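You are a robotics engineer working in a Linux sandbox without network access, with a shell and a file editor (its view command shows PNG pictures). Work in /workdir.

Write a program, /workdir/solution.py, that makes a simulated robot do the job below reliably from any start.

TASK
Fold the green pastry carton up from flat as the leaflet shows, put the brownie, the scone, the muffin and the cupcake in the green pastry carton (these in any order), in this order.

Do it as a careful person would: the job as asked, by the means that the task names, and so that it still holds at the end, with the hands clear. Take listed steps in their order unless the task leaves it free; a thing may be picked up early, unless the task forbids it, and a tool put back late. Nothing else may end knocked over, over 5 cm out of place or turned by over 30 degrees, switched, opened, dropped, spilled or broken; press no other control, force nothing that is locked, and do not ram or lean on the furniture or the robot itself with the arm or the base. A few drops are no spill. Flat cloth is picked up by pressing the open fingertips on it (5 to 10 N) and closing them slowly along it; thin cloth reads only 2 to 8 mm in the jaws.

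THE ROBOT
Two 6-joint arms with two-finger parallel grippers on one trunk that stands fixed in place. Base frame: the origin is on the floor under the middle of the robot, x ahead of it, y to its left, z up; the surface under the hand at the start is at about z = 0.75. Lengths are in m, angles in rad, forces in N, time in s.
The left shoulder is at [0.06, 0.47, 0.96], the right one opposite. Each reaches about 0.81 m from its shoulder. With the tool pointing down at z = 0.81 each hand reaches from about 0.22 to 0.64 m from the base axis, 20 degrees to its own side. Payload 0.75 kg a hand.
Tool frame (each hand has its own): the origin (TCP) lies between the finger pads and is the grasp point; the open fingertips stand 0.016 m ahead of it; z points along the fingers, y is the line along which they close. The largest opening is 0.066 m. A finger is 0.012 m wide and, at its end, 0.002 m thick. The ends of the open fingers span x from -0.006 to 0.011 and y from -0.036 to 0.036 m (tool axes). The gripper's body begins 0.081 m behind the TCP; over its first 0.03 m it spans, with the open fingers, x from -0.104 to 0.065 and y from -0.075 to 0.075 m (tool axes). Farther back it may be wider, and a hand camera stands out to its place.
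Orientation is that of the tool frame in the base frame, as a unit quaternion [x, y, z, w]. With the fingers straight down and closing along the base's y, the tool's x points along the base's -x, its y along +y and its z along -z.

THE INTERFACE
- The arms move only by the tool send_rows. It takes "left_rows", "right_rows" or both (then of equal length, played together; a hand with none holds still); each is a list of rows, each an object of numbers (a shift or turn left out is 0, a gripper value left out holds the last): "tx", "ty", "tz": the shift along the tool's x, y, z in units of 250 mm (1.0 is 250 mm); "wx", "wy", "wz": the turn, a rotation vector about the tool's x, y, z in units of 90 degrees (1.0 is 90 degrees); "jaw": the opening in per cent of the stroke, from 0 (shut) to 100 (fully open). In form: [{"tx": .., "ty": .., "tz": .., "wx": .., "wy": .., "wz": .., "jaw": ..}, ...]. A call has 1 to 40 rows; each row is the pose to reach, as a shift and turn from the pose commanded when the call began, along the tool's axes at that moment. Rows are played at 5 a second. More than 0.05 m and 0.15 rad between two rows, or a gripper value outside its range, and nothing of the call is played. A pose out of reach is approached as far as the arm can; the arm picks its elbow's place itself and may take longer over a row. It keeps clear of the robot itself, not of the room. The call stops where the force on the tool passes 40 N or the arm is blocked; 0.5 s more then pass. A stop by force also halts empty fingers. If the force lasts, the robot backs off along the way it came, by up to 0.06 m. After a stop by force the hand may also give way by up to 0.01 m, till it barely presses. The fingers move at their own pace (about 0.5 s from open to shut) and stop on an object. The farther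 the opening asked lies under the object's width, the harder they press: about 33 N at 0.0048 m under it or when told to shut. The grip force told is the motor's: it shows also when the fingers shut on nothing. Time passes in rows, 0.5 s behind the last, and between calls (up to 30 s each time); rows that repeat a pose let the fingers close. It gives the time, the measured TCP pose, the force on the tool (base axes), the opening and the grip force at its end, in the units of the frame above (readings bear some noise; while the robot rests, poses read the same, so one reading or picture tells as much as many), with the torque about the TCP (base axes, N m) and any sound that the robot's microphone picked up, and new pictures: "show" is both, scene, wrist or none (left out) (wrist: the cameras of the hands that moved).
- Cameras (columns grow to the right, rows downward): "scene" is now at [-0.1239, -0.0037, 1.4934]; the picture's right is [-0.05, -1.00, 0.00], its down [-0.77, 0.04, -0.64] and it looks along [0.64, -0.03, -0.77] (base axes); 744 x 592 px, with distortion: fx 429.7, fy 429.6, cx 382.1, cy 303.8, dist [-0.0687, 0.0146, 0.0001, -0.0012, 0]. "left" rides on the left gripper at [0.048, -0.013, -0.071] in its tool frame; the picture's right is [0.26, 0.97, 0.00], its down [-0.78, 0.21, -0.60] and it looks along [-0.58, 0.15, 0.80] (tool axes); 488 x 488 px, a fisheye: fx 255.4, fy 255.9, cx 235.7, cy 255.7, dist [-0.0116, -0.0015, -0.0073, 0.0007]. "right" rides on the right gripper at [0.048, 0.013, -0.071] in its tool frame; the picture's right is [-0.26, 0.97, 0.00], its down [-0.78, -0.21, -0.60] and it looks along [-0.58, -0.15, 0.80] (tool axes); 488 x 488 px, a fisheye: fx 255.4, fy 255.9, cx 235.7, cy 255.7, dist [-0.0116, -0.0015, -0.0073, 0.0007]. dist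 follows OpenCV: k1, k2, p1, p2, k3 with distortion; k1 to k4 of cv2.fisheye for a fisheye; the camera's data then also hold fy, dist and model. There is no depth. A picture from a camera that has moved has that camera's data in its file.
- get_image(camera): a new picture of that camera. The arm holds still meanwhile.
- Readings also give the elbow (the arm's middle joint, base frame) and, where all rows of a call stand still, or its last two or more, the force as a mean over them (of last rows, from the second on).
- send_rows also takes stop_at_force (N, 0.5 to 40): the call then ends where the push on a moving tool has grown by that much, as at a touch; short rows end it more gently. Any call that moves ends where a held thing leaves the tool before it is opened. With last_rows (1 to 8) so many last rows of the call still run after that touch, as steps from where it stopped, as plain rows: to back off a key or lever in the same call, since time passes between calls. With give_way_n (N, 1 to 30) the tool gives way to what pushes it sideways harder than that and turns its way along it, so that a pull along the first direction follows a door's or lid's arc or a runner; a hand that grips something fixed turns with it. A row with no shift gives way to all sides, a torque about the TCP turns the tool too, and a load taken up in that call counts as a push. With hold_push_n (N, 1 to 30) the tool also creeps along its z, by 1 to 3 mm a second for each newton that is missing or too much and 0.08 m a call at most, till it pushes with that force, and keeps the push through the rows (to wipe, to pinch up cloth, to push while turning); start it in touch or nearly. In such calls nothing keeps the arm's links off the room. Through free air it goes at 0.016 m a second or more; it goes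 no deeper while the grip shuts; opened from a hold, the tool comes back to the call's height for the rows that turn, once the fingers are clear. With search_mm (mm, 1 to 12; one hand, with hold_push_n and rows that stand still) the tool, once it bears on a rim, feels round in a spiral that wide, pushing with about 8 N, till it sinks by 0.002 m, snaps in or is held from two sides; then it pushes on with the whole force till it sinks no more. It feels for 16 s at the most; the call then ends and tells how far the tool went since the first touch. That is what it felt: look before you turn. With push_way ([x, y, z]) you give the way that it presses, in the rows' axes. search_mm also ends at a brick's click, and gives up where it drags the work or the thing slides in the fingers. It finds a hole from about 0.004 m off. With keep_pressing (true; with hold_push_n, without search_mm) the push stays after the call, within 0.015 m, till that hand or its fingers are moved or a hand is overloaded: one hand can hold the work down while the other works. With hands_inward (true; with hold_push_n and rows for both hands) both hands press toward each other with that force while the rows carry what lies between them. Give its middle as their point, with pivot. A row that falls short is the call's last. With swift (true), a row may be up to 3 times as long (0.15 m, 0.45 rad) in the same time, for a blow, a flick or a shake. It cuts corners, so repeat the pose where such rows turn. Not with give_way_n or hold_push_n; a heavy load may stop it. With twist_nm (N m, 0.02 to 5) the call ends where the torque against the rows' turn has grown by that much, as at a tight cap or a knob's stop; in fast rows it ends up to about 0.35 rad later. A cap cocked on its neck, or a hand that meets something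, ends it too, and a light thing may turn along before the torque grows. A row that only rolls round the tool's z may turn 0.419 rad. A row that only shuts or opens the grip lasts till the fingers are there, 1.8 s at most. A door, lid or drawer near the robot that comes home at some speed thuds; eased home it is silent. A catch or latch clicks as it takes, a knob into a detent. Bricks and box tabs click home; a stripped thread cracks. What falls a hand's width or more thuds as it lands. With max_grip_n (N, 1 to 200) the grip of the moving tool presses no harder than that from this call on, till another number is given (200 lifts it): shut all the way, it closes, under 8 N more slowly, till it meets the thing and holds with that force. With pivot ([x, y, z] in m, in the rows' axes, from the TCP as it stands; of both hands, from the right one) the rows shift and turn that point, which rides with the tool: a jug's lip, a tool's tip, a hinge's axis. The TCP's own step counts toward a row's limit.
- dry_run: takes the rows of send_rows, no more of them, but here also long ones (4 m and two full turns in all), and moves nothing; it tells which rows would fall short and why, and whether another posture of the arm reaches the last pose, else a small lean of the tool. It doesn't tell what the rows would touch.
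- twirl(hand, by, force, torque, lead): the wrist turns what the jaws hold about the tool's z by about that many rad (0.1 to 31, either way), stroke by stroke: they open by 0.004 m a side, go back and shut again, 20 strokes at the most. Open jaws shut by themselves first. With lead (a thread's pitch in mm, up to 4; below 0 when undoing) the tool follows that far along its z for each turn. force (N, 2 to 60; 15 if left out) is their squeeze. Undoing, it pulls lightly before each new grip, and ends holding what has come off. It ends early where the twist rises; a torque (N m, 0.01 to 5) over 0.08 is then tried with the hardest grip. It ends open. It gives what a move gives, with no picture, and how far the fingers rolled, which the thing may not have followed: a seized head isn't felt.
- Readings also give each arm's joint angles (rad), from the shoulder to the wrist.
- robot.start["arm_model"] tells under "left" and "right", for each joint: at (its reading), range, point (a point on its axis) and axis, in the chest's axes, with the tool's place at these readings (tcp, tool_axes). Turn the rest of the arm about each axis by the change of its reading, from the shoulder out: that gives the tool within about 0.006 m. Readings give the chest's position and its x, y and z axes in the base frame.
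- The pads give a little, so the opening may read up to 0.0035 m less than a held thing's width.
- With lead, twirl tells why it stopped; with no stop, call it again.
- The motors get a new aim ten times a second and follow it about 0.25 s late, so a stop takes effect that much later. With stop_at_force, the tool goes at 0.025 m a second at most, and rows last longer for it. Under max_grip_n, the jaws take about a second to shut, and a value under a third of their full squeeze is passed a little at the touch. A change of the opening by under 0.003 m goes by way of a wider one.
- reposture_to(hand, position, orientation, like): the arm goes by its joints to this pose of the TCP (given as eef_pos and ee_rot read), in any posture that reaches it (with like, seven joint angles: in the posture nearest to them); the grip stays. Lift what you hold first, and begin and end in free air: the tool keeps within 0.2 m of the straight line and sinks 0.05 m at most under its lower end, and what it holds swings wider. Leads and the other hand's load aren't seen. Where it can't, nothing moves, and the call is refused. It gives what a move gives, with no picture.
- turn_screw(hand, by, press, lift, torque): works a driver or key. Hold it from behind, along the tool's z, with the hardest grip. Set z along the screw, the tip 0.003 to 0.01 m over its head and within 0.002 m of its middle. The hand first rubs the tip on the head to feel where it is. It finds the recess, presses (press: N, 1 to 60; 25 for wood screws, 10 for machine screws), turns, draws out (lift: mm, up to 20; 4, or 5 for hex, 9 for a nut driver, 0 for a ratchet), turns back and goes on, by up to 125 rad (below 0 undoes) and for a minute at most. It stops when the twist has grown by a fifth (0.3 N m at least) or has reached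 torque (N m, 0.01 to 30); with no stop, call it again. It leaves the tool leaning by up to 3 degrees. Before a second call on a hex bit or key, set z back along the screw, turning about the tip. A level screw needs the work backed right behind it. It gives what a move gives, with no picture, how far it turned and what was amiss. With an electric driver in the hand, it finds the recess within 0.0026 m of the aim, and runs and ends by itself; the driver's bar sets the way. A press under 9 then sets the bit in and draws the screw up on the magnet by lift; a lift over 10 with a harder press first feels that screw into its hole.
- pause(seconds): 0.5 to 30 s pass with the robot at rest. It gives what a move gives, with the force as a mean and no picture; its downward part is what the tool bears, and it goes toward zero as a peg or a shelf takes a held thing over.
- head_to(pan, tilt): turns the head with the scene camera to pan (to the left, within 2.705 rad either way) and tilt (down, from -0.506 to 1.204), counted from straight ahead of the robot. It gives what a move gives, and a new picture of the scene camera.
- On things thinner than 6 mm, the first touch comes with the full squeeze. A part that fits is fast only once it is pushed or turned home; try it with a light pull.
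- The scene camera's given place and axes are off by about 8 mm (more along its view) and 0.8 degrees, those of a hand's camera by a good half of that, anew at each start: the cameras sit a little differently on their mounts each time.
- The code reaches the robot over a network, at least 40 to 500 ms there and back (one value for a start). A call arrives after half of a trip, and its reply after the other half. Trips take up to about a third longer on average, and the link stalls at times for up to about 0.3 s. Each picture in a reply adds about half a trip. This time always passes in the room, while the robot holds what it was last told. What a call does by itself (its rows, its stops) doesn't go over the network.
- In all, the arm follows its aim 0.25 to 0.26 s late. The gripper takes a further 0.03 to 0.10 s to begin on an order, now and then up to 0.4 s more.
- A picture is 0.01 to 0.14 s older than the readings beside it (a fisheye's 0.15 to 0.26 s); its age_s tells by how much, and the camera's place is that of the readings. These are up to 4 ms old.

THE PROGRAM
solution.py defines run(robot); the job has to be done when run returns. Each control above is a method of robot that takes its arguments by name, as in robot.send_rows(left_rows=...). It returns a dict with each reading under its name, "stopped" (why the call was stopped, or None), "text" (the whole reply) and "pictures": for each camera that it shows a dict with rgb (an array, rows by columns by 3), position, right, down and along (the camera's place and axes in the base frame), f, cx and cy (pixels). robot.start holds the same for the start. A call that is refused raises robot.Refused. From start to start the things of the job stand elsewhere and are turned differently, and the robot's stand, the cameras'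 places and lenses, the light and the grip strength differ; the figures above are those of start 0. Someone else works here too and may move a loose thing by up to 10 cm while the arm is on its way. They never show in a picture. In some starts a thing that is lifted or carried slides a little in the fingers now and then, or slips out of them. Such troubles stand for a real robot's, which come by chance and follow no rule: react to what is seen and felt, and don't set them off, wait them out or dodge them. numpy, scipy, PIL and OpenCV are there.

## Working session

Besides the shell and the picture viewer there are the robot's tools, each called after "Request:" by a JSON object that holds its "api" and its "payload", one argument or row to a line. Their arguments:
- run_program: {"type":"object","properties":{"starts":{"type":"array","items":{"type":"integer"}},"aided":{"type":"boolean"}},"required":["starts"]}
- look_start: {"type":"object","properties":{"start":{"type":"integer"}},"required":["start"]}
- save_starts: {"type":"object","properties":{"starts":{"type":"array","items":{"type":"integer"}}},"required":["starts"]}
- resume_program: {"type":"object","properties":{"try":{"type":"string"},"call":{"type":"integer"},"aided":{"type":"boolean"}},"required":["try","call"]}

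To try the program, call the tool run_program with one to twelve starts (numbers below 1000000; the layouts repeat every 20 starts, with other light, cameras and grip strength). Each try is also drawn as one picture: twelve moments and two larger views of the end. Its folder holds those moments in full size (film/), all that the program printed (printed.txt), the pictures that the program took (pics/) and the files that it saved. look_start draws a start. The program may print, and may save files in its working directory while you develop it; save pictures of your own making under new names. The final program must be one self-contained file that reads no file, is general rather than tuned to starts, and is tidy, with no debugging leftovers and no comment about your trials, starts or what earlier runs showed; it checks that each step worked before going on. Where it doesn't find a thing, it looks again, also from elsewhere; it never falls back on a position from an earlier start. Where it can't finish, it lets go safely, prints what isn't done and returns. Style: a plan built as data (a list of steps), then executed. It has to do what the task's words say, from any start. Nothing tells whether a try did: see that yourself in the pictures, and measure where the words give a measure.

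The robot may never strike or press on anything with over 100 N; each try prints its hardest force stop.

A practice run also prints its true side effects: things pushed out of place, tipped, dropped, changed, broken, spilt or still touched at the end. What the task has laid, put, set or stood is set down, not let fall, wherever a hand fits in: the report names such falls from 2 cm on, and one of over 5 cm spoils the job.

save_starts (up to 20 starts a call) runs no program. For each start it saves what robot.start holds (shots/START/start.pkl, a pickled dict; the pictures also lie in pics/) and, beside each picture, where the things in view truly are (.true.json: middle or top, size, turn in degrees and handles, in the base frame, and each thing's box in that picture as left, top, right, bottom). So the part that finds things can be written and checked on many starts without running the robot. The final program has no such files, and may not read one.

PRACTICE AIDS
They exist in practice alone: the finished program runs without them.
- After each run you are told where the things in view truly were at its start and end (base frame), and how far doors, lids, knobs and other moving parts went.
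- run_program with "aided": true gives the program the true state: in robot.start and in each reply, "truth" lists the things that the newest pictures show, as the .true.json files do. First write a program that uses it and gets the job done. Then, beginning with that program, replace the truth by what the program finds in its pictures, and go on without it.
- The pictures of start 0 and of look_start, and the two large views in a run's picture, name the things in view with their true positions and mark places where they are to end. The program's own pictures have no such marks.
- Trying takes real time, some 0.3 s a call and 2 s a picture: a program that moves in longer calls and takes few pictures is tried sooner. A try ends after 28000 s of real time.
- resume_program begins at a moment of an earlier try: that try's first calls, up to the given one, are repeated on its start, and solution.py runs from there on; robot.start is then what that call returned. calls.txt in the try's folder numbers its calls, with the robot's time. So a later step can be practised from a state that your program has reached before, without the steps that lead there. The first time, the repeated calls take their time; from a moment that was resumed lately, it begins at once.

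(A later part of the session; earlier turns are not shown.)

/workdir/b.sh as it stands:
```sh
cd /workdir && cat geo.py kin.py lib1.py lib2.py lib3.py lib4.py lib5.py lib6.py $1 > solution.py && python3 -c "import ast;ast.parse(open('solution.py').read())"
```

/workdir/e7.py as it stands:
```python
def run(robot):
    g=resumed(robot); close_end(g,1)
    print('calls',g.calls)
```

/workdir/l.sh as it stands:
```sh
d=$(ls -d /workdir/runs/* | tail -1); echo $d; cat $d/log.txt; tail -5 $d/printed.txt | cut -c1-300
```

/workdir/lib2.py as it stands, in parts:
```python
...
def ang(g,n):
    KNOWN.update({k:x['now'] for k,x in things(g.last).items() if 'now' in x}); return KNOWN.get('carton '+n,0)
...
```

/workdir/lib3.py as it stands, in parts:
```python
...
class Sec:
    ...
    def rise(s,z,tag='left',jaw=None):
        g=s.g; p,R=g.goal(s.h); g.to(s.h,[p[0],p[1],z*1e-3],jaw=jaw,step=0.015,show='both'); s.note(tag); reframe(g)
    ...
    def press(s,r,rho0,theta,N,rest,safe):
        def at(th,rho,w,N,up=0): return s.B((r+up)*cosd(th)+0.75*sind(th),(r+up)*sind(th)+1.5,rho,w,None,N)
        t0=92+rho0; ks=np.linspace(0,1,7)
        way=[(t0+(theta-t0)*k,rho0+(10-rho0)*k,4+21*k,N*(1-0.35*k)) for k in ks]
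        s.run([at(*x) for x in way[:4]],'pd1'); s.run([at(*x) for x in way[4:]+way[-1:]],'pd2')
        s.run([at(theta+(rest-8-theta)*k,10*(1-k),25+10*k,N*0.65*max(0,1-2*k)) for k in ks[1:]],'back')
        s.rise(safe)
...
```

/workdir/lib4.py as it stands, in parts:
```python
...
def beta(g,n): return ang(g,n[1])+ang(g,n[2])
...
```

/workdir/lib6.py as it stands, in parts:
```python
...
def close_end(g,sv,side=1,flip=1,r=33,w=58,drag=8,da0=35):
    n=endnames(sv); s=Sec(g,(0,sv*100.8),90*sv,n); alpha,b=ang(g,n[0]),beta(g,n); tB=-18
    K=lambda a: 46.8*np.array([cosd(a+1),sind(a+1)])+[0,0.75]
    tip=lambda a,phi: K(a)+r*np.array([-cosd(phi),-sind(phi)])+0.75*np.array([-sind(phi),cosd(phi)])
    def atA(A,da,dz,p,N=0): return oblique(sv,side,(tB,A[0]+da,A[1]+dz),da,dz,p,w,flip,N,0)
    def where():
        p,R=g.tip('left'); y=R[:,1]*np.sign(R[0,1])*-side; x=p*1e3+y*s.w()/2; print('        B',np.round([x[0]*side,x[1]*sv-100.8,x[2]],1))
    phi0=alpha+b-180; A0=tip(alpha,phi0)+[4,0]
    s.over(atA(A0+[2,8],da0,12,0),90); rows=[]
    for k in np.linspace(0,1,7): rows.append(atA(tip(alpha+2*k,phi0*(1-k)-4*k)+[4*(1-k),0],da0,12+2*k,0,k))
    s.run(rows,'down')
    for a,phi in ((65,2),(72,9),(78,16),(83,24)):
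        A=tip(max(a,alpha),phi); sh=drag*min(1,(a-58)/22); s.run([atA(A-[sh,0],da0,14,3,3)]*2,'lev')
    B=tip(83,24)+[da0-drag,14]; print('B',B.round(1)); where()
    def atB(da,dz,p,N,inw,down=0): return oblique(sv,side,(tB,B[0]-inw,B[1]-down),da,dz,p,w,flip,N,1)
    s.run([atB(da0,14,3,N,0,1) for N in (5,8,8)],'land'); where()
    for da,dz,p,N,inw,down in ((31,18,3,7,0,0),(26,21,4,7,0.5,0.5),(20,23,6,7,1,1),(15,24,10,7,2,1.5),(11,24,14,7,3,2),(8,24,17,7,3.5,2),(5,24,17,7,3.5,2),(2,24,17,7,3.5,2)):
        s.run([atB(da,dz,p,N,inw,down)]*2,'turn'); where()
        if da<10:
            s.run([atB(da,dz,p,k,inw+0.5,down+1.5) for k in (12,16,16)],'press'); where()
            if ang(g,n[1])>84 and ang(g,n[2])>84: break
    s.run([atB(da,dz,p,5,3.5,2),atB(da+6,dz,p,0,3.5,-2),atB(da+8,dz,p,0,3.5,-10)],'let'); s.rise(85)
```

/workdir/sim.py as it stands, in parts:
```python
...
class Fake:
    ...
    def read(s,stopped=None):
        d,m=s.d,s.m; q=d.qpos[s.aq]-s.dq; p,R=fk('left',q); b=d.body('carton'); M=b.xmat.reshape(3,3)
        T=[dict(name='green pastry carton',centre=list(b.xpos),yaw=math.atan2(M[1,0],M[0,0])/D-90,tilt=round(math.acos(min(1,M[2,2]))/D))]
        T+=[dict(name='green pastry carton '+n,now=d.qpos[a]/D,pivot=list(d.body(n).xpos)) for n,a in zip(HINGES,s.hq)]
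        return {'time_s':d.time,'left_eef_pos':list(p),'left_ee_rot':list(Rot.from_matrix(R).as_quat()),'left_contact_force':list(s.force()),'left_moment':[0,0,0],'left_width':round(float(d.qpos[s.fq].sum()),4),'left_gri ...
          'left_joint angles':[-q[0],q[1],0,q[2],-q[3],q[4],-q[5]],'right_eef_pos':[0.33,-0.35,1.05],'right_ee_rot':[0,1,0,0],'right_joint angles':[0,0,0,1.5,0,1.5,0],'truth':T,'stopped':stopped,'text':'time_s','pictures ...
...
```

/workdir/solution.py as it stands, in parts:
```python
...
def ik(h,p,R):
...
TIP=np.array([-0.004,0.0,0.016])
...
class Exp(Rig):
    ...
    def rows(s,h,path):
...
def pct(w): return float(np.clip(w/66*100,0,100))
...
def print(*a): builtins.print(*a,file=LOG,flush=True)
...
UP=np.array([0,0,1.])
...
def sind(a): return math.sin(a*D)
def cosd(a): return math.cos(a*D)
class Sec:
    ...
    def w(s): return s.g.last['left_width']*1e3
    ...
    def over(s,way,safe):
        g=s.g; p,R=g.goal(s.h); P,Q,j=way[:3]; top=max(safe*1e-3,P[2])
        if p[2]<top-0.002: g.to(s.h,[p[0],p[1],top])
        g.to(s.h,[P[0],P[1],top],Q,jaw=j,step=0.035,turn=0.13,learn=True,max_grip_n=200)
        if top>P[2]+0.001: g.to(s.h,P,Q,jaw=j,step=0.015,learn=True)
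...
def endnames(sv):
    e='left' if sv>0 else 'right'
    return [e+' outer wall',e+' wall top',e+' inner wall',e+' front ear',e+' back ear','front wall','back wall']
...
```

Request:
{"api": "resume_program", "payload": {
  "try": "runs/035_start12",
  "call": 274,
  "aided": true
}}

```text
start 12: the program ran to its end; ended at 653 s after 24 calls; force stops 0; side effects: none; picture: runs/040_start12/film.png
truly, at the start (base frame, m): green pastry carton middle [0.384, 0.145, 0.751], turned -85.0 degrees; brownie middle [0.436, -0.225, 0.767], turned -79.0 degrees; green pastry carton inside top [0.388, 0.146, 0.752], turned -85.0 degrees; scone middle [0.347, -0.241, 0.77], turned -69.0 degrees; muffin middle [0.331, -0.153, 0.776], turned -64.0 degrees; cupcake middle [0.419, -0.136, 0.78], turned -74.0 degrees; green pastry carton front wall middle [0.303, 0.138, 0.751], turned to 0.0 degrees (shut 90.0, open 0.0); steel platter middle [0.383, -0.189, 0.755], turned -79.0 degrees; green pastry carton right front ear middle [0.316, 0.014, 0.751], turned to 0.0 degrees (shut 90.0, open 0.0); green pastry carton right outer wall middle [0.396, 0.024, 0.751], turned to 0.0 degrees (shut 90.0, open 0.0); green pastry carton right wall top middle [0.398, 0.001, 0.751], turned to 0.0 degrees (shut 90.0, open 0.0); green pastry carton back wall middle [0.466, 0.153, 0.751], turned to -0.0 degrees (shut 90.0, open 0.0); green pastry carton right inner wall middle [0.4, -0.022, 0.751], turned to 0.0 degrees (shut 90.0, open 0.0); green pastry carton right back ear middle [0.476, 0.029, 0.751], turned to 0.0 degrees (shut 90.0, open 0.0); green pastry carton left front ear middle [0.292, 0.262, 0.751], turned to 0.0 degrees (shut 90.0, open 0.0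); green pastry carton left outer wall middle [0.373, 0.267, 0.751], turned to 0.0 degrees (shut 90.0, open 0.0)
truly, at the end (base frame, m): green pastry carton middle [0.363, 0.191, 0.751], turned -88.0 degrees; brownie middle [0.436, -0.225, 0.767], turned -79.0 degrees; green pastry carton inside top [0.367, 0.191, 0.752], turned -88.0 degrees; scone middle [0.347, -0.241, 0.77], turned -69.0 degrees; muffin middle [0.331, -0.153, 0.776], turned -64.0 degrees; cupcake middle [0.419, -0.136, 0.78], turned -74.0 degrees; green pastry carton left inner wall middle [0.359, 0.293, 0.793], turned to 75.5 degrees (shut 90.0, open 0.0); green pastry carton left back ear middle [0.396, 0.293, 0.773], turned to 84.3 degrees (shut 90.0, open 0.0); green pastry carton left front ear middle [0.324, 0.289, 0.771], turned to 87.4 degrees (shut 90.0, open 0.0); green pastry carton left outer wall middle [0.358, 0.303, 0.769], turned to 56.8 degrees (shut 90.0, open 0.0); green pastry carton back wall middle [0.426, 0.193, 0.772], turned to 84.3 degrees (shut 90.0, open 0.0); green pastry carton front wall middle [0.301, 0.188, 0.772], turned to 88.1 degrees (shut 90.0, open 0.0); green pastry carton right outer wall middle [0.368, 0.069, 0.751], turned to 0.0 degrees (shut 90.0, open 0.0); green pastry carton right back ear middle [0.435, 0.069, 0.77], turned to -10.5 degrees (shut 90.0, open 0.0); green pastry carton right front ear middle [0.298, 0.065, 0.77], turned to -18.3 degrees (shut 90.0, open 0.0); green pastry carton right wall top middle [0.369, 0.046, 0.751], turned to 0.3 degrees (shut 90.0, open 0.0)
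truly, parts that move: green pastry carton front wall turns from 90 (shut) to 0 (open) degrees: 0 at the start, 0 to 88.4 on the way, 88.1 at the end; green pastry carton right front ear turns from 90 (shut) to 0 (open) degrees: 0 at the start, -18.3 to 0 on the way, -18.3 at the end; green pastry carton right outer wall turns from 90 (shut) to 0 (open) degrees: 0 at the start, 0 to 0.2 on the way, 0 at the end; green pastry carton right wall top turns from 90 (shut) to 0 (open) degrees: 0 at the start, 0 to 0.3 on the way, 0.3 at the end; green pastry carton back wall turns from 90 (shut) to 0 (open) degrees: -0 at the start, -0 to 85.7 on the way, 84.3 at the end; green pastry carton right inner wall turns from 90 (shut) to 0 (open) degrees: 0 at the start, 0 to 0 on the way, 0 at the end; green pastry carton right back ear turns from 90 (shut) to 0 (open) degrees: 0 at the start, -10.5 to 0 on the way, -10.5 at the end; green pastry carton left front ear turns from 90 (shut) to 0 (open) degrees: 0 at the start, 0 to 90.2 on the way, 87.4 at the end
```

```bash
sh /workdir/l.sh
```

```text
/workdir/runs/040_start12
  down   #6 [59/10/108/87/87/88/85] A -16,47 t-3 r8 w55.5 g0 F-6,6,3 c-1,-0,1 y0
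  lev    #7 [68/10/107/88/87/88/86] A -25,44 t-3 r11 w55.5 g0 F-4,4,3 c-2,-1,1 y0
  lev    #8 [76/10/106/88/88/88/85] A -31,41 t-3 r11 w55.5 g0 F-6,6,3 c-2,-1,1 y0
  lev    #9 [84/10/106/89/89/88/85] A -37,38 t-2 r11 w55.5 g0 F-8,7,4 c-2,-1,1 y0
  lev    #10 [89/10/106/90/90/88/85] A -41,35 t-2 r11 w55.8 g1 F-6,7,4 c-2,-1,1 y0
B [ 1.4 48.6]
        B [-19.1   3.2  47.1]
  land   #11 [91/13/102/90/90/88/85] A -43,35 t-3 r11 w56.7 g2 F-5,6,13 c-2,-1,1 y0
        B [-18.5   1.7  47.3]
  turn   #12 [91/16/108/90/90/88/85] A -41,32 t-3 r13 w56.4 g2 F-9,6,9 c-2,-1,1 y0
        B [-19.2   1.8  46.7]
  turn   #13 [91/17/117/90/90/88/85] A -38,29 t-3 r14 w56.7 g3 F-9,7,8 c-2,-1,1 y0
        B [-19.7   2.   46.9]
  turn   #14 [91/19/126/90/90/88/85] A -36,27 t-4 r15 w57.3 g3 F-10,7,11 c-1,-1,1 y0
        B [-19.9   1.7  46.4]
  turn   #15 [91/25/131/90/90/88/85] A -34,27 t-5 r17 w57.3 g4 F-10,9,12 c-1,-1,1 y0
        B [-19.8   0.7  46.9]
  turn   #16 [91/32/131/90/90/88/85] A -32,25 t-6 r20 w57.7 g4 F-11,8,14 c-1,-1,1 y0
        B [-20.1   0.8  46.9]
  turn   #17 [91/58/111/90/90/88/85] A -32,23 t-6 r22 w57.3 g4 F-9,8,11 c-1,-1,1 y0
        B [-20.1  -1.8  45.6]
  press  #18 [91/80/89/90/90/88/85] A -34,21 t-7 r22 w58.9 g7 F-10,9,24 c-1,-1,1 y0
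        B [-19.6  -2.7  44.1]
  turn   #19 [86/52/87/89/89/88/84] A -30,22 t-11 r20 w55.5 g0 F-3,1,1 c6,19,1 y1
        B [-14.1  -1.8  42.3]
  press  #20 [84/46/84/89/89/88/84] A -33,12 t-13 r19 w55.5 g0 F-1,0,4 c10,23,3 y1
        B [-12.1  -4.5  31.6]
  turn   #21 [77/42/76/88/87/88/84] A -29,16 t-9 r20 w55.5 g0 F6,-5,-5 c10,28,1 y2
        B [-16.5  -1.5  36.3]
  press  #22 [79/41/80/89/90/88/84] A -31,14 t-12 r19 w54.9 g0 F-0,0,8 c12,27,1 y2
        B [-12.8  -4.2  33.2]
  let    #23 [57/41/76/87/84/88/84] A -32,34 t-7 r23 w55.5 g0 F1,-0,-5 c10,30,1 y2
  left   #24 [57/?/76/87/84/88/84] A -31,71 t-7 r23 w55.5 g0 F-0,1,-5 c10,30,1 y2
calls 24
```

```bash
cd /workdir; python3 - <<'E'
s=open('lib6.py').read()
i=s.index("    for da,dz,p,N,inw,down in")
s=s[:i]+'''    for da,dz,p,N,inw,down in ((31,18,3,7,0,0),(26,21,4,7,0.5,0.5),(20,23,6,7,1,1),(15,24,10,7,2,1.5),(11,24,14,7,3,2),(8,24,17,7,3.5,2),(6,24,18,7,3.5,2),(4,24,19,7,3.5,2),(2,24,19,7,3.5,2),(0,24,19,7,3.5,2)):
        s.run([atB(da,dz,p,N,inw,down)]*2,'turn'); where()
        if da<10 and ang(g,n[0])+beta(g,n)>268: break
    for k in (10,13,16): s.run([atB(da,dz,p,k,inw+0.5,down+1)]*2,'press'); where()
    s.run([atB(da,dz,p,5,3.5,2),atB(da+6,dz,p,0,3.5,-2),atB(da+8,dz,p,0,3.5,-10)],'let'); s.rise(85)
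'''
open('lib6.py','w').write(s)
E
sh b.sh e7.py
```

```text
(no output)
```

Request:
{"api": "resume_program", "payload": {
  "try": "runs/035_start12",
  "call": 274,
  "aided": true
}}

```text
start 12: the program ran to its end; ended at 655 s after 26 calls; force stops 0; side effects: none; picture: runs/041_start12/film.png
truly, at the start (base frame, m): green pastry carton middle [0.384, 0.145, 0.751], turned -85.0 degrees; brownie middle [0.436, -0.225, 0.767], turned -79.0 degrees; green pastry carton inside top [0.388, 0.146, 0.752], turned -85.0 degrees; scone middle [0.347, -0.241, 0.77], turned -69.0 degrees; muffin middle [0.331, -0.153, 0.776], turned -64.0 degrees; cupcake middle [0.419, -0.136, 0.78], turned -74.0 degrees; green pastry carton front wall middle [0.303, 0.138, 0.751], turned to 0.0 degrees (shut 90.0, open 0.0); steel platter middle [0.383, -0.189, 0.755], turned -79.0 degrees; green pastry carton right front ear middle [0.316, 0.014, 0.751], turned to 0.0 degrees (shut 90.0, open 0.0); green pastry carton right outer wall middle [0.396, 0.024, 0.751], turned to 0.0 degrees (shut 90.0, open 0.0); green pastry carton right wall top middle [0.398, 0.001, 0.751], turned to 0.0 degrees (shut 90.0, open 0.0); green pastry carton back wall middle [0.466, 0.153, 0.751], turned to -0.0 degrees (shut 90.0, open 0.0); green pastry carton right inner wall middle [0.4, -0.022, 0.751], turned to 0.0 degrees (shut 90.0, open 0.0); green pastry carton right back ear middle [0.476, 0.029, 0.751], turned to 0.0 degrees (shut 90.0, open 0.0); green pastry carton left front ear middle [0.292, 0.262, 0.751], turned to 0.0 degrees (shut 90.0, open 0.0); green pastry carton left outer wall middle [0.373, 0.267, 0.751], turned to 0.0 degrees (shut 90.0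, open 0.0)
truly, at the end (base frame, m): green pastry carton middle [0.364, 0.193, 0.751], turned -89.0 degrees; brownie middle [0.436, -0.225, 0.767], turned -79.0 degrees; green pastry carton inside top [0.368, 0.193, 0.752], turned -89.0 degrees; scone middle [0.347, -0.241, 0.77], turned -69.0 degrees; muffin middle [0.331, -0.153, 0.776], turned -64.0 degrees; cupcake middle [0.419, -0.136, 0.78], turned -74.0 degrees; green pastry carton left inner wall middle [0.362, 0.296, 0.795], turned to 76.0 degrees (shut 90.0, open 0.0); green pastry carton left back ear middle [0.399, 0.295, 0.774], turned to 83.6 degrees (shut 90.0, open 0.0); green pastry carton left front ear middle [0.326, 0.292, 0.771], turned to 87.4 degrees (shut 90.0, open 0.0); green pastry carton left outer wall middle [0.361, 0.305, 0.769], turned to 56.8 degrees (shut 90.0, open 0.0); green pastry carton back wall middle [0.427, 0.194, 0.772], turned to 83.2 degrees (shut 90.0, open 0.0); green pastry carton front wall middle [0.302, 0.192, 0.772], turned to 88.1 degrees (shut 90.0, open 0.0); green pastry carton right outer wall middle [0.366, 0.071, 0.751], turned to 0.1 degrees (shut 90.0, open 0.0); green pastry carton right back ear middle [0.434, 0.07, 0.77], turned to -10.5 degrees (shut 90.0, open 0.0); green pastry carton right front ear middle [0.296, 0.068, 0.77], turned to -18.3 degrees (shut 90.0, open 0.0); green pastry carton right wall top middle [0.366, 0.048, 0.751], turned to 0.3 degrees (shut 90.0, open 0.0)
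truly, parts that move: green pastry carton front wall turns from 90 (shut) to 0 (open) degrees: 0 at the start, 0 to 88.4 on the way, 88.1 at the end; green pastry carton right front ear turns from 90 (shut) to 0 (open) degrees: 0 at the start, -18.3 to 0 on the way, -18.3 at the end; green pastry carton right outer wall turns from 90 (shut) to 0 (open) degrees: 0 at the start, 0 to 0.2 on the way, 0.1 at the end; green pastry carton right wall top turns from 90 (shut) to 0 (open) degrees: 0 at the start, 0 to 0.3 on the way, 0.3 at the end; green pastry carton back wall turns from 90 (shut) to 0 (open) degrees: -0 at the start, -0 to 85.7 on the way, 83.2 at the end; green pastry carton right inner wall turns from 90 (shut) to 0 (open) degrees: 0 at the start, 0 to 0 on the way, 0 at the end; green pastry carton right back ear turns from 90 (shut) to 0 (open) degrees: 0 at the start, -10.5 to 0 on the way, -10.5 at the end; green pastry carton left front ear turns from 90 (shut) to 0 (open) degrees: 0 at the start, 0 to 90.2 on the way, 87.4 at the end
```

```bash
sh /workdir/l.sh
```

```text
/workdir/runs/041_start12
  down   #6 [59/10/108/87/87/88/85] A -17,46 t-3 r9 w55.5 g0 F-8,5,3 c-1,-0,1 y0
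  lev    #7 [68/10/108/88/87/88/86] A -24,43 t-2 r11 w55.5 g0 F-6,7,2 c-2,-0,1 y0
  lev    #8 [77/10/107/88/88/88/86] A -31,41 t-2 r12 w55.5 g0 F-6,7,4 c-2,-0,1 y0
  lev    #9 [84/10/106/89/89/88/86] A -37,38 t-1 r11 w55.5 g0 F-6,7,3 c-2,-0,1 y0
  lev    #10 [89/10/106/90/89/88/86] A -41,35 t-2 r11 w55.8 g0 F-5,6,4 c-2,-0,1 y0
B [ 1.4 48.6]
        B [-19.4   3.4  47.3]
  land   #11 [91/12/102/90/90/88/86] A -43,35 t-3 r11 w56.4 g2 F-5,5,10 c-2,-0,1 y0
        B [-18.7   1.9  47.2]
  turn   #12 [91/16/107/90/90/88/86] A -41,32 t-3 r13 w56.4 g2 F-7,5,8 c-2,-0,1 y0
        B [-19.3   1.4  47.1]
  turn   #13 [91/17/116/90/90/88/86] A -39,30 t-3 r14 w56.7 g3 F-10,7,9 c-2,-0,1 y0
        B [-19.7   1.6  46.5]
  turn   #14 [91/19/125/90/90/88/86] A -36,28 t-4 r15 w57.0 g3 F-11,6,12 c-2,-1,1 y0
        B [-19.8   1.3  46.5]
  turn   #15 [91/22/131/90/90/88/86] A -34,27 t-5 r17 w57.3 g4 F-10,8,13 c-2,-1,1 y0
        B [-20.    0.8  46.8]
  turn   #16 [91/30/131/90/90/88/86] A -32,25 t-6 r20 w57.7 g4 F-10,9,13 c-1,-1,1 y0
        B [-20.    0.4  46.7]
  turn   #17 [91/42/126/90/90/88/86] A -32,24 t-6 r22 w57.3 g4 F-10,8,13 c-1,-1,1 y0
        B [-19.8  -0.8  46.6]
  turn   #18 [91/66/105/90/90/88/86] A -32,22 t-6 r22 w57.0 g2 F-9,6,10 c-1,-1,1 y0
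        B [-20.   -2.2  44.7]
  turn   #19 [91/74/100/90/90/88/86] A -32,22 t-6 r22 w56.7 g3 F-10,5,10 c-1,-1,1 y0
        B [-19.5  -3.1  44.1]
  turn   #20 [86/48/95/89/89/88/85] A -29,20 t-8 r21 w55.2 g0 F-9,5,4 c4,20,1 y1
        B [-17.1  -2.3  40.8]
  turn   #21 [86/48/94/89/89/88/85] A -29,20 t-8 r20 w55.2 g0 F-9,5,4 c5,22,1 y2
        B [-17.2  -3.1  40.6]
  press  #22 [86/47/96/89/89/88/84] A -31,18 t-10 r20 w55.2 g0 F-4,3,6 c6,22,3 y2
        B [-15.   -5.1  38.2]
  press  #23 [85/42/90/89/89/88/83] A -31,15 t-10 r20 w55.2 g0 F-5,3,5 c10,27,1 y1
        B [-15.2  -5.1  35. ]
  press  #24 [79/37/83/89/88/88/83] A -32,13 t-12 r20 w55.5 g0 F-2,1,5 c12,29,1 y1
        B [-14.1  -5.4  32.7]
  let    #25 [57/37/76/87/84/88/83] A -30,32 t-7 r24 w55.5 g0 F2,-2,-5 c11,32,1 y1
  left   #26 [57/?/76/87/84/88/83] A -28,71 t-7 r24 w55.5 g0 F-1,1,-5 c11,32,1 y1
calls 26
```

```bash
cd /workdir
cat > lib6.py <<'E'
def oblique(sv,side,A,B,pitch,flip,N=0,share=1,spare=0):
    """finger tips at (t,a,z) of an end wall"""
    C=lambda x: np.array([side*x[0],sv*(x[1]+100.8),x[2]],float)
    a,b=C(A),C(B); w=np.linalg.norm(b-a); d=(b-a)/w
    e0=np.cross(d,UP)*side*sv; e0/=np.linalg.norm(e0); n0=np.cross(d,e0); n0*=np.sign(n0[2])
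    e=e0*cosd(pitch)+n0*sind(pitch); n=n0*cosd(pitch)-e0*sind(pitch)
    x=-e*flip; R=np.array([x,np.cross(-n,x),-n]).T
    return (a+b)/2e3,R,pct(max(0,w+spare)),[0,0,-N],(a+(b-a)*share)*1e-3
def close_end(g,sv,side=1,flip=1,r=33,w=56,drag=8,da0=35):
    n=endnames(sv); s=Sec(g,(0,sv*100.8),90*sv,n); alpha,b=ang(g,n[0]),beta(g,n); tB=-18
    K=lambda a: 46.8*np.array([cosd(a+1),sind(a+1)])+[0,0.75]
    tip=lambda a,phi: K(a)+r*np.array([-cosd(phi),-sind(phi)])+0.75*np.array([-sind(phi),cosd(phi)])
    def atB(B,da,dz,p,N=0,share=1): return oblique(sv,side,(tB+math.sqrt(w*w-da*da-dz*dz),B[0]-da,B[1]-dz),(tB,*B),p,flip,N,share)
    def atA(A,da,dz,p,N=0): return atB(A+[da,dz],da,dz,p,N,0)
    def where():
        p,R=g.tip('left'); y=R[:,1]*np.sign(R[:,1]@[-side,sv,0])
        print('        ',*[np.round([x[0]*side,x[1]*sv-100.8,x[2]],1) for x in (p*1e3-y*s.w()/2,p*1e3+y*s.w()/2)])
    phi0=alpha+b-180; A0=tip(alpha,phi0)+[4,0]
    s.over(atA(A0+[2,8],da0,12,0),90); rows=[]
    for k in np.linspace(0,1,7): rows.append(atA(tip(alpha+2*k,phi0*(1-k)-4*k)+[4*(1-k),0],da0,12+2*k,0,k))
    s.run(rows,'down')
    for a,phi in ((65,2),(72,9),(78,16),(83,24)):
        A=tip(max(a,alpha),phi); sh=drag*min(1,(a-58)/22); s.run([atA(A-[sh,0],da0,14,3,3)]*2,'lev')
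    B=tip(83,24)+[da0-drag,14]; where()
    s.run([atB(B-[0,1],da0,14,3,N) for N in (5,8,8)],'land'); where()
    for da,dz,p,N,inw,down in ((32,18,5,13,0,1),(29,21,9,15,1,2),(27,21,14,15,2,3.5),(27,21,19,15,3,4.5)):
        s.run([atB(B-[inw,down],da,dz,p,N)]*2,'press'); where()
    t=tB+math.sqrt(w*w-27**2-21**2); A=np.array([t,B[0]-3-27,B[1]-4.5-21])
    def about(da,dz,p,N=0,share=0): return oblique(sv,side,A,A+[-math.sqrt(max(0,w*w-da*da-dz*dz)),da,dz],p,flip,N,share)
    s.run([about(27,23,16,8,1),about(27,26,12,3,1),about(28,29,8),about(28,29,8)],'lift'); where()
    s.run([about(34,29,5),about(40,28,2),about(46,24,0),about(50,18,0),about(50,18,0)],'swing'); where()
    s.run([about(53,12,0),about(55.3,6,0),about(55.99,0,0),about(55.99,0,0)],'swung'); where()
    pose=lambda a,z,b,N,spare=0: oblique(sv,side,(t,a,z),(t,b,z),0,flip,N,0.3,spare)
    s.run([pose(A[1],A[2],A[1]+k,1) for k in (50,44,38)]+[pose(A[1],A[2],A[1]+38,1)],'near')
    for phi,b,sp in ((48,3,0),(57,1.5,0),(70,0.75,-2),(82,0.75,-2),(90,0.75,-3),(90,0.75,-6)):
        s.run([pose(-5.3-r*cosd(phi),44-r*sind(phi),b,2,sp)]*2,'sq')
    s.run([pose(-5.3,10,0.75,N,-6) for N in (6,10,10)],'push')
    s.run([pose(-5.3,11,0.75,0,k) for k in (-6,4,10,10)],'let'); s.rise(85)
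E
sh b.sh e7.py; python3 - <<'E'
exec(open('/workdir/solution.py').read())
for B in ((-18,0,46),(25,20,25)):
    P,R,j,F,x=oblique(1,1,(25,-30,25),B,10,1)
    q=ik('left',np.array([.355,.16,.75])+P-R@TIP,R); builtins.print((P*1e3).round(),R.round(2).tolist(),q.round(2))
E
```

```text
[ 4. 86. 36.] [[-0.62, -0.76, -0.2], [-0.77, 0.53, 0.35], [-0.16, 0.37, -0.91]] [-0.73  0.61  1.64  0.13  1.29 -1.72]
[25. 96. 25.] [[-0.98, -0.0, 0.17], [-0.0, 1.0, 0.0], [-0.17, 0.0, -0.98]] [-0.66  0.36  2.1   0.2   0.55 -0.82]
```

Request:
{"api": "resume_program", "payload": {
  "try": "runs/035_start12",
  "call": 274,
  "aided": true
}}

```text
start 12: the program ran to its end; ended at 662 s after 28 calls; force stops 0; side effects: pastry carton left side is still touched; pastry carton left inner is still touched; picture: runs/042_start12/film.png
truly, at the start (base frame, m): green pastry carton middle [0.384, 0.145, 0.751], turned -85.0 degrees; brownie middle [0.436, -0.225, 0.767], turned -79.0 degrees; green pastry carton inside top [0.388, 0.146, 0.752], turned -85.0 degrees; scone middle [0.347, -0.241, 0.77], turned -69.0 degrees; muffin middle [0.331, -0.153, 0.776], turned -64.0 degrees; cupcake middle [0.419, -0.136, 0.78], turned -74.0 degrees; green pastry carton front wall middle [0.303, 0.138, 0.751], turned to 0.0 degrees (shut 90.0, open 0.0); steel platter middle [0.383, -0.189, 0.755], turned -79.0 degrees; green pastry carton right front ear middle [0.316, 0.014, 0.751], turned to 0.0 degrees (shut 90.0, open 0.0); green pastry carton right outer wall middle [0.396, 0.024, 0.751], turned to 0.0 degrees (shut 90.0, open 0.0); green pastry carton right wall top middle [0.398, 0.001, 0.751], turned to 0.0 degrees (shut 90.0, open 0.0); green pastry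 carton back wall middle [0.466, 0.153, 0.751], turned to -0.0 degrees (shut 90.0, open 0.0); green pastry carton right inner wall middle [0.4, -0.022, 0.751], turned to 0.0 degrees (shut 90.0, open 0.0); green pastry carton right back ear middle [0.476, 0.029, 0.751], turned to 0.0 degrees (shut 90.0, open 0.0); green pastry carton left front ear middle [0.292, 0.262, 0.751], turned to 0.0 degrees (shut 90.0, open 0.0); green pastry carton left outer wall middle [0.373, 0.267, 0.751], turned to 0.0 degrees (shut 90.0, open 0.0)
truly, at the end (base frame, m): green pastry carton middle [0.355, 0.175, 0.797], turned -90.0 degrees; brownie middle [0.436, -0.225, 0.767], turned -79.0 degrees; green pastry carton inside top [0.359, 0.174, 0.798], turned -90.0 degrees; scone middle [0.347, -0.241, 0.77], turned -69.0 degrees; muffin middle [0.331, -0.153, 0.776], turned -64.0 degrees; cupcake middle [0.419, -0.136, 0.78], turned -74.0 degrees; green pastry carton left outer wall middle [0.356, 0.268, 0.842], turned to 88.3 degrees (shut 90.0, open 0.0); green pastry carton left inner wall middle [0.356, 0.257, 0.843], turned to 94.4 degrees (shut 90.0, open 0.0); green pastry carton left wall top middle [0.356, 0.261, 0.863], turned to 68.0 degrees (shut 90.0, open 0.0); green pastry carton back wall middle [0.418, 0.169, 0.817], turned to 85.7 degrees (shut 90.0, open 0.0); green pastry carton front wall middle [0.293, 0.17, 0.817], turned to 88.1 degrees (shut 90.0, open 0.0); green pastry carton right outer wall middle [0.354, 0.056, 0.767], turned to 0.6 degrees (shut 90.0, open 0.0); green pastry carton right back ear middle [0.421, 0.049, 0.785], turned to -10.5 degrees (shut 90.0, open 0.0); green pastry carton right front ear middle [0.284, 0.051, 0.785], turned to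 -18.3 degrees (shut 90.0, open 0.0); open cake box middle [0.578, 0.155, 0.784], turned -94.0 degrees; green pastry carton right wall top middle [0.354, 0.034, 0.762], turned to 0.3 degrees (shut 90.0, open 0.0)
truly, parts that move: green pastry carton front wall turns from 90 (shut) to 0 (open) degrees: 0 at the start, 0 to 88.4 on the way, 88.1 at the end; green pastry carton right front ear turns from 90 (shut) to 0 (open) degrees: 0 at the start, -18.3 to 0 on the way, -18.3 at the end; green pastry carton right outer wall turns from 90 (shut) to 0 (open) degrees: 0 at the start, 0 to 0.6 on the way, 0.6 at the end; green pastry carton right wall top turns from 90 (shut) to 0 (open) degrees: 0 at the start, 0 to 0.3 on the way, 0.3 at the end; green pastry carton back wall turns from 90 (shut) to 0 (open) degrees: -0 at the start, -0 to 86.1 on the way, 85.7 at the end; green pastry carton right inner wall turns from 90 (shut) to 0 (open) degrees: 0 at the start, 0 to 0 on the way, 0 at the end; green pastry carton right back ear turns from 90 (shut) to 0 (open) degrees: 0 at the start, -10.5 to 0 on the way, -10.5 at the end; green pastry carton left front ear turns from 90 (shut) to 0 (open) degrees: 0 at the start, 0 to 90.1 on the way, 89.4 at the end
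```

```bash
sh /workdir/l.sh
```

```text
/workdir/runs/042_start12
  down   #6 [58/10/108/87/88/88/85] A -17,47 t-2 r9 w55.5 g0 F-6,6,4 c-1,-0,1 y0
  lev    #7 [68/10/108/88/87/88/86] A -25,44 t-1 r12 w55.5 g0 F-7,6,3 c-2,-1,1 y0
  lev    #8 [76/10/107/88/88/88/86] A -32,40 t-0 r12 w55.5 g0 F-6,6,3 c-2,-1,1 y0
  lev    #9 [82/10/107/89/89/88/86] A -38,38 t-1 r12 w55.5 g0 F-6,6,3 c-2,-1,1 y0
  lev    #10 [87/10/107/89/89/88/86] A -40,35 t-1 r12 w55.5 g0 F-6,7,3 c-2,-1,1 y0
         [ 21.2 -30.6  33.3] [-19.7   4.1  47.5]
  land   #11 [91/12/101/90/90/88/86] A -45,35 t-1 r12 w56.4 g2 F-6,7,11 c-2,-1,1 y0
         [ 22.1 -34.5  33.5] [-19.8   0.6  47.5]
  press  #12 [91/20/101/90/90/88/86] A -44,30 t-2 r15 w57.3 g4 F-7,7,17 c-2,-1,1 y0
         [ 23.5 -32.5  28.6] [-19.9   0.4  46.5]
  press  #13 [90/91/72/90/90/88/86] A -44,23 t-2 r19 w57.0 g3 F-5,6,15 c-2,-1,1 y0
         [ 24.  -32.1  21.8] [-20.2  -2.7  42.6]
  press  #14 [89/98/65/90/89/88/86] A -43,22 t-3 r22 w57.7 g4 F-6,9,19 c-2,-1,1 y0
         [ 26.5 -30.3  21.9] [-19.6  -2.8  43. ]
  press  #15 [89/99/63/90/90/88/86] A -42,20 t-3 r26 w57.7 g5 F-4,11,22 c-2,-1,1 y0
         [ 26.7 -29.3  21.6] [-19.9  -2.5  42.7]
  lift   #16 [84/62/72/89/89/88/86] A -39,25 t-6 r26 w55.5 g0 F-9,6,3 c1,0,1 y0
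         [ 25.1 -27.7  23.1] [-13.5  -0.   51.9]
  swing  #17 [84/57/77/89/89/88/86] A -30,21 t-16 r18 w55.5 g0 F8,-7,-5 c2,3,1 y0
         [ 24.6 -28.7  21. ] [ 7.2 20.8 39.1]
  swung  #18 [83/56/76/89/89/88/86] A -28,23 t-26 r0 w55.5 g0 F6,-6,-4 c3,5,1 y0
         [ 26.8 -27.7  22.6] [25.6 27.8 22.7]
  near   #19 [83/55/77/89/89/88/86] A -27,22 t-26 r0 w38.1 g0 F-8,6,3 c2,7,1 y0
  sq     #20 [85/58/83/89/89/88/86] A -27,19 t-26 r-0 w30.1 g0 F-3,3,2 c2,1,1 y-1
  sq     #21 [87/62/86/89/89/88/86] A -24,16 t-25 r0 w25.1 g0 F1,-1,4 c3,-1,1 y0
  sq     #22 [88/70/95/89/89/88/86] A -17,14 t-24 r0 w15.2 g0 F1,-3,6 c2,-2,1 y0
  sq     #23 [89/73/103/90/90/88/86] A -9,11 t-25 r0 w9.0 g0 F2,-3,5 c2,-1,1 y0
  sq     #24 [90/72/108/90/90/88/86] A -7,10 t-25 r-0 w5.6 g16 F6,-7,2 c1,-1,1 y-1
  sq     #25 [90/72/108/90/90/88/86] A -7,11 t-24 r-0 w5.6 g16 F6,-6,1 c1,-1,1 y-1
  push   #26 [90/72/108/90/90/88/86] A -7,11 t-25 r-0 w5.6 g16 F-0,-2,14 c1,-1,1 y-1
  let    #27 [88/69/95/89/89/88/86] A -8,11 t-26 r0 w15.8 g0 F3,-3,-2 c3,7,1 y0
  left   #28 [88/68/94/?/?/88/86] A -8,82 t-26 r0 w16.1 g0 F-1,-0,-6 c2,13,47 y0
calls 28
```

```bash
cd /workdir
python3 - <<'E'
s=open('lib6.py').read()
i=s.index("    for phi,b,sp in")
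s=s[:i]+'''    s.run([pose(-5.3-30*cosd(phi),45-30*sind(phi),b,2) for phi,b in ((48,3),(57,1.5),(64,1),(70,0.75),(70,0.75))],'sq')
    s.run([pose(-5.3-29*cosd(phi),45-29*sind(phi),0.75,2,-12) for phi in (76,82,88,90,90,90,90,90)],'light',max_grip_n=3)
    for z,N in ((15,4),(14,6),(13,8)): s.run([pose(-5.3,z,0.75,N,-6)]*2,'push')
    s.run([pose(-5.3,13,0.75,8,-6)]*4,'grip',max_grip_n=9)
    for z,N in ((12,14),(11,18),(9,20)): s.run([pose(-5.3,z,0.75,N,-6)]*2,'push')
    s.run([pose(-5.3,10,0.75,12,-6)]*4,'grip',max_grip_n=200)
    for ro in (3,6,9): s.run([oblique(sv,side,(t,-5.3,10-ro*0.105),(t,0.75,10),0,flip,15,0,-9)]*2,'roll')
    s.run([pose(-5.3,11,0.75,0,-6)]+[pose(-5.3-k*0.7,11+k*0.3,0.75+k*0.3,0) for k in (4,12,24,36,50,50)],'let'); s.rise(85)
'''
open('lib6.py','w').write(s)
E
sh b.sh e7.py
```

```text
(no output)
```

Request:
{"api": "resume_program", "payload": {
  "try": "runs/035_start12",
  "call": 274,
  "aided": true
}}

```text
start 12: the program ran to its end; ended at 673 s after 34 calls; force stops 0; side effects: none; picture: runs/043_start12/film.png
truly, at the start (base frame, m): green pastry carton middle [0.384, 0.145, 0.751], turned -85.0 degrees; brownie middle [0.436, -0.225, 0.767], turned -79.0 degrees; green pastry carton inside top [0.388, 0.146, 0.752], turned -85.0 degrees; scone middle [0.347, -0.241, 0.77], turned -69.0 degrees; muffin middle [0.331, -0.153, 0.776], turned -64.0 degrees; cupcake middle [0.419, -0.136, 0.78], turned -74.0 degrees; green pastry carton front wall middle [0.303, 0.138, 0.751], turned to 0.0 degrees (shut 90.0, open 0.0); steel platter middle [0.383, -0.189, 0.755], turned -79.0 degrees; green pastry carton right front ear middle [0.316, 0.014, 0.751], turned to 0.0 degrees (shut 90.0,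 open 0.0); green pastry carton right outer wall middle [0.396, 0.024, 0.751], turned to 0.0 degrees (shut 90.0, open 0.0); green pastry carton right wall top middle [0.398, 0.001, 0.751], turned to 0.0 degrees (shut 90.0, open 0.0); green pastry carton back wall middle [0.466, 0.153, 0.751], turned to -0.0 degrees (shut 90.0, open 0.0); green pastry carton right inner wall middle [0.4, -0.022, 0.751], turned to 0.0 degrees (shut 90.0, open 0.0); green pastry carton right back ear middle [0.476, 0.029, 0.751], turned to 0.0 degrees (shut 90.0, open 0.0); green pastry carton left front ear middle [0.292, 0.262, 0.751], turned to 0.0 degrees (shut 90.0, open 0.0); green pastry carton left outer wall middle [0.373, 0.267, 0.751], turned to 0.0 degrees (shut 90.0, open 0.0)
truly, at the end (base frame, m): green pastry carton middle [0.353, 0.162, 0.751], turned -91.0 degrees; brownie middle [0.436, -0.225, 0.767], turned -79.0 degrees; green pastry carton inside top [0.357, 0.162, 0.752], turned -91.0 degrees; scone middle [0.347, -0.241, 0.77], turned -69.0 degrees; muffin middle [0.331, -0.153, 0.776], turned -64.0 degrees; cupcake middle [0.419, -0.136, 0.78], turned -74.0 degrees; green pastry carton left wall top middle [0.354, 0.261, 0.793], turned to 86.8 degrees (shut 90.0, open 0.0); green pastry carton left inner wall middle [0.354, 0.258, 0.773], turned to 93.6 degrees (shut 90.0, open 0.0); green pastry carton left outer wall middle [0.354, 0.263, 0.772], turned to 89.4 degrees (shut 90.0, open 0.0); green pastry carton left front ear middle [0.318, 0.261, 0.771], turned to 89.5 degrees (shut 90.0, open 0.0); green pastry carton back wall middle [0.415, 0.161, 0.772], turned to 85.9 degrees (shut 90.0, open 0.0); green pastry carton front wall middle [0.291, 0.163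, 0.772], turned to 88.2 degrees (shut 90.0, open 0.0); green pastry carton right back ear middle [0.419, 0.037, 0.77], turned to -10.5 degrees (shut 90.0, open 0.0); green pastry carton right outer wall middle [0.352, 0.04, 0.751], turned to 0.4 degrees (shut 90.0, open 0.0); open cake box middle [0.578, 0.155, 0.784], turned -94.0 degrees; green pastry carton right front ear middle [0.282, 0.039, 0.77], turned to -18.3 degrees (shut 90.0, open 0.0)
truly, parts that move: green pastry carton front wall turns from 90 (shut) to 0 (open) degrees: 0 at the start, 0 to 88.4 on the way, 88.2 at the end; green pastry carton right front ear turns from 90 (shut) to 0 (open) degrees: 0 at the start, -18.3 to 0 on the way, -18.3 at the end; green pastry carton right outer wall turns from 90 (shut) to 0 (open) degrees: 0 at the start, 0 to 0.4 on the way, 0.4 at the end; green pastry carton right wall top turns from 90 (shut) to 0 (open) degrees: 0 at the start, 0 to 0.3 on the way, 0.3 at the end; green pastry carton back wall turns from 90 (shut) to 0 (open) degrees: -0 at the start, -0 to 86.2 on the way, 85.9 at the end; green pastry carton right inner wall turns from 90 (shut) to 0 (open) degrees: 0 at the start, 0 to 0 on the way, 0 at the end; green pastry carton right back ear turns from 90 (shut) to 0 (open) degrees: 0 at the start, -10.5 to 0 on the way, -10.5 at the end; green pastry carton left front ear turns from 90 (shut) to 0 (open) degrees: 0 at the start, 0 to 90.1 on the way, 89.5 at the end
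```

```bash
sh /workdir/l.sh
```

```text
/workdir/runs/043_start12
  down   #6 [58/10/108/87/88/88/85] A -18,47 t-1 r9 w55.5 g0 F-6,6,4 c-1,-0,1 y0
  lev    #7 [66/10/108/88/87/88/86] A -24,43 t-0 r12 w55.5 g0 F-7,6,4 c-2,-1,1 y0
  lev    #8 [76/10/107/88/88/88/86] A -32,41 t-0 r12 w55.5 g0 F-6,6,2 c-2,-1,1 y0
  lev    #9 [82/10/106/89/89/88/86] A -38,38 t-1 r12 w55.5 g0 F-8,7,4 c-2,-1,1 y0
  lev    #10 [87/10/107/89/89/88/86] A -41,35 t-1 r12 w55.5 g0 F-6,7,3 c-2,-1,1 y0
         [ 21.9 -31.1  33.7] [-19.1   3.6  47.8]
  land   #11 [91/12/102/90/90/88/86] A -45,35 t-1 r11 w56.4 g2 F-6,7,12 c-2,-1,1 y0
         [ 22.4 -34.8  33.4] [-19.4   0.3  47.3]
  press  #12 [91/19/102/90/90/88/86] A -45,30 t-2 r15 w57.3 g4 F-7,7,16 c-2,-1,1 y0
         [ 23.5 -33.4  28.6] [-19.7  -0.4  46.6]
  press  #13 [90/92/71/90/90/88/86] A -45,23 t-2 r19 w56.7 g3 F-5,6,15 c-2,-1,1 y0
         [ 24.3 -32.8  22.2] [-19.7  -3.6  42.8]
  press  #14 [89/96/66/90/90/88/86] A -43,22 t-4 r22 w57.3 g4 F-5,8,18 c-2,-1,1 y0
         [ 26.4 -30.4  22.2] [-19.4  -3.   43. ]
  press  #15 [89/100/62/90/89/88/86] A -43,20 t-4 r25 w57.7 g4 F-4,10,22 c-2,-1,1 y0
         [ 26.9 -30.1  22.2] [-19.7  -3.2  42.8]
  lift   #16 [84/63/71/89/89/88/86] A -39,25 t-7 r26 w55.5 g0 F-9,6,3 c1,0,1 y0
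         [ 25.8 -27.7  22.8] [-12.8  -0.1  51.6]
  swing  #17 [84/57/77/89/89/88/86] A -30,21 t-16 r18 w55.5 g0 F8,-7,-5 c1,3,1 y0
         [ 25.4 -28.1  20.9] [ 7.6 21.3 39. ]
  swung  #18 [83/56/76/89/89/88/86] A -28,23 t-25 r0 w55.5 g0 F6,-6,-4 c2,5,1 y0
         [ 26.  -28.1  22.5] [24.9 27.4 22.7]
  near   #19 [83/55/77/89/89/88/86] A -28,23 t-25 r0 w38.1 g0 F-8,6,2 c1,7,1 y0
  sq     #20 [88/66/89/89/89/88/86] A -17,17 t-25 r-0 w20.1 g0 F2,-4,3 c2,1,1 y0
  light  #21 [90/73/107/90/90/88/86] A -4,15 t-26 r0 w6.2 g3 F7,-5,-3 c2,2,1 y-1
  push   #22 [90/76/105/90/90/88/86] A -4,15 t-26 r-0 w6.2 g4 F4,-4,4 c2,2,1 y-1
  push   #23 [90/76/104/90/90/88/86] A -3,13 t-24 r0 w6.5 g4 F-2,1,7 c1,3,1 y0
  push   #24 [90/77/103/90/90/88/86] A -3,12 t-24 r0 w6.5 g4 F-3,1,8 c1,3,1 y0
  grip   #25 [90/77/103/90/90/88/86] A -2,11 t-24 r0 w5.9 g8 F-2,1,8 c1,3,1 y0
  push   #26 [90/81/99/90/90/88/86] A -3,11 t-24 r0 w6.2 g8 F-1,0,13 c1,3,1 y0
  push   #27 [90/84/97/90/90/88/86] A -3,7 t-24 r0 w6.2 g8 F3,-3,13 c1,3,1 y0
  push   #28 [90/85/95/90/90/88/86] A -2,4 t-23 r0 w6.2 g9 F-0,-1,13 c-0,4,1 y0
  grip   #29 [90/86/95/90/90/88/86] A -0,3 t-21 r1 w5.3 g21 F0,-1,1 c-1,5,1 y0
  TEXT ['heard: click, click']
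  roll   #30 [91/87/94/90/90/88/86] A 1,3 t-20 r3 w5.6 g21 F-6,7,7 c-2,7,1 y0
  roll   #31 [91/87/94/90/90/88/86] A 2,2 t-20 r6 w5.9 g21 F-6,7,9 c-2,7,1 y0
  roll   #32 [91/87/94/90/90/88/86] A -2,2 t-20 r9 w6.8 g21 F-5,7,10 c-0,3,1 y1
  let    #33 [89/87/94/90/90/88/86] A -38,25 t-25 r0 w55.8 g0 F-1,2,-5 c-0,1,1 y-1
  left   #34 [89/87/94/90/?/88/86] A -39,83 t-24 r0 w55.8 g0 F-0,2,-6 c-0,1,1 y-1
calls 34
```

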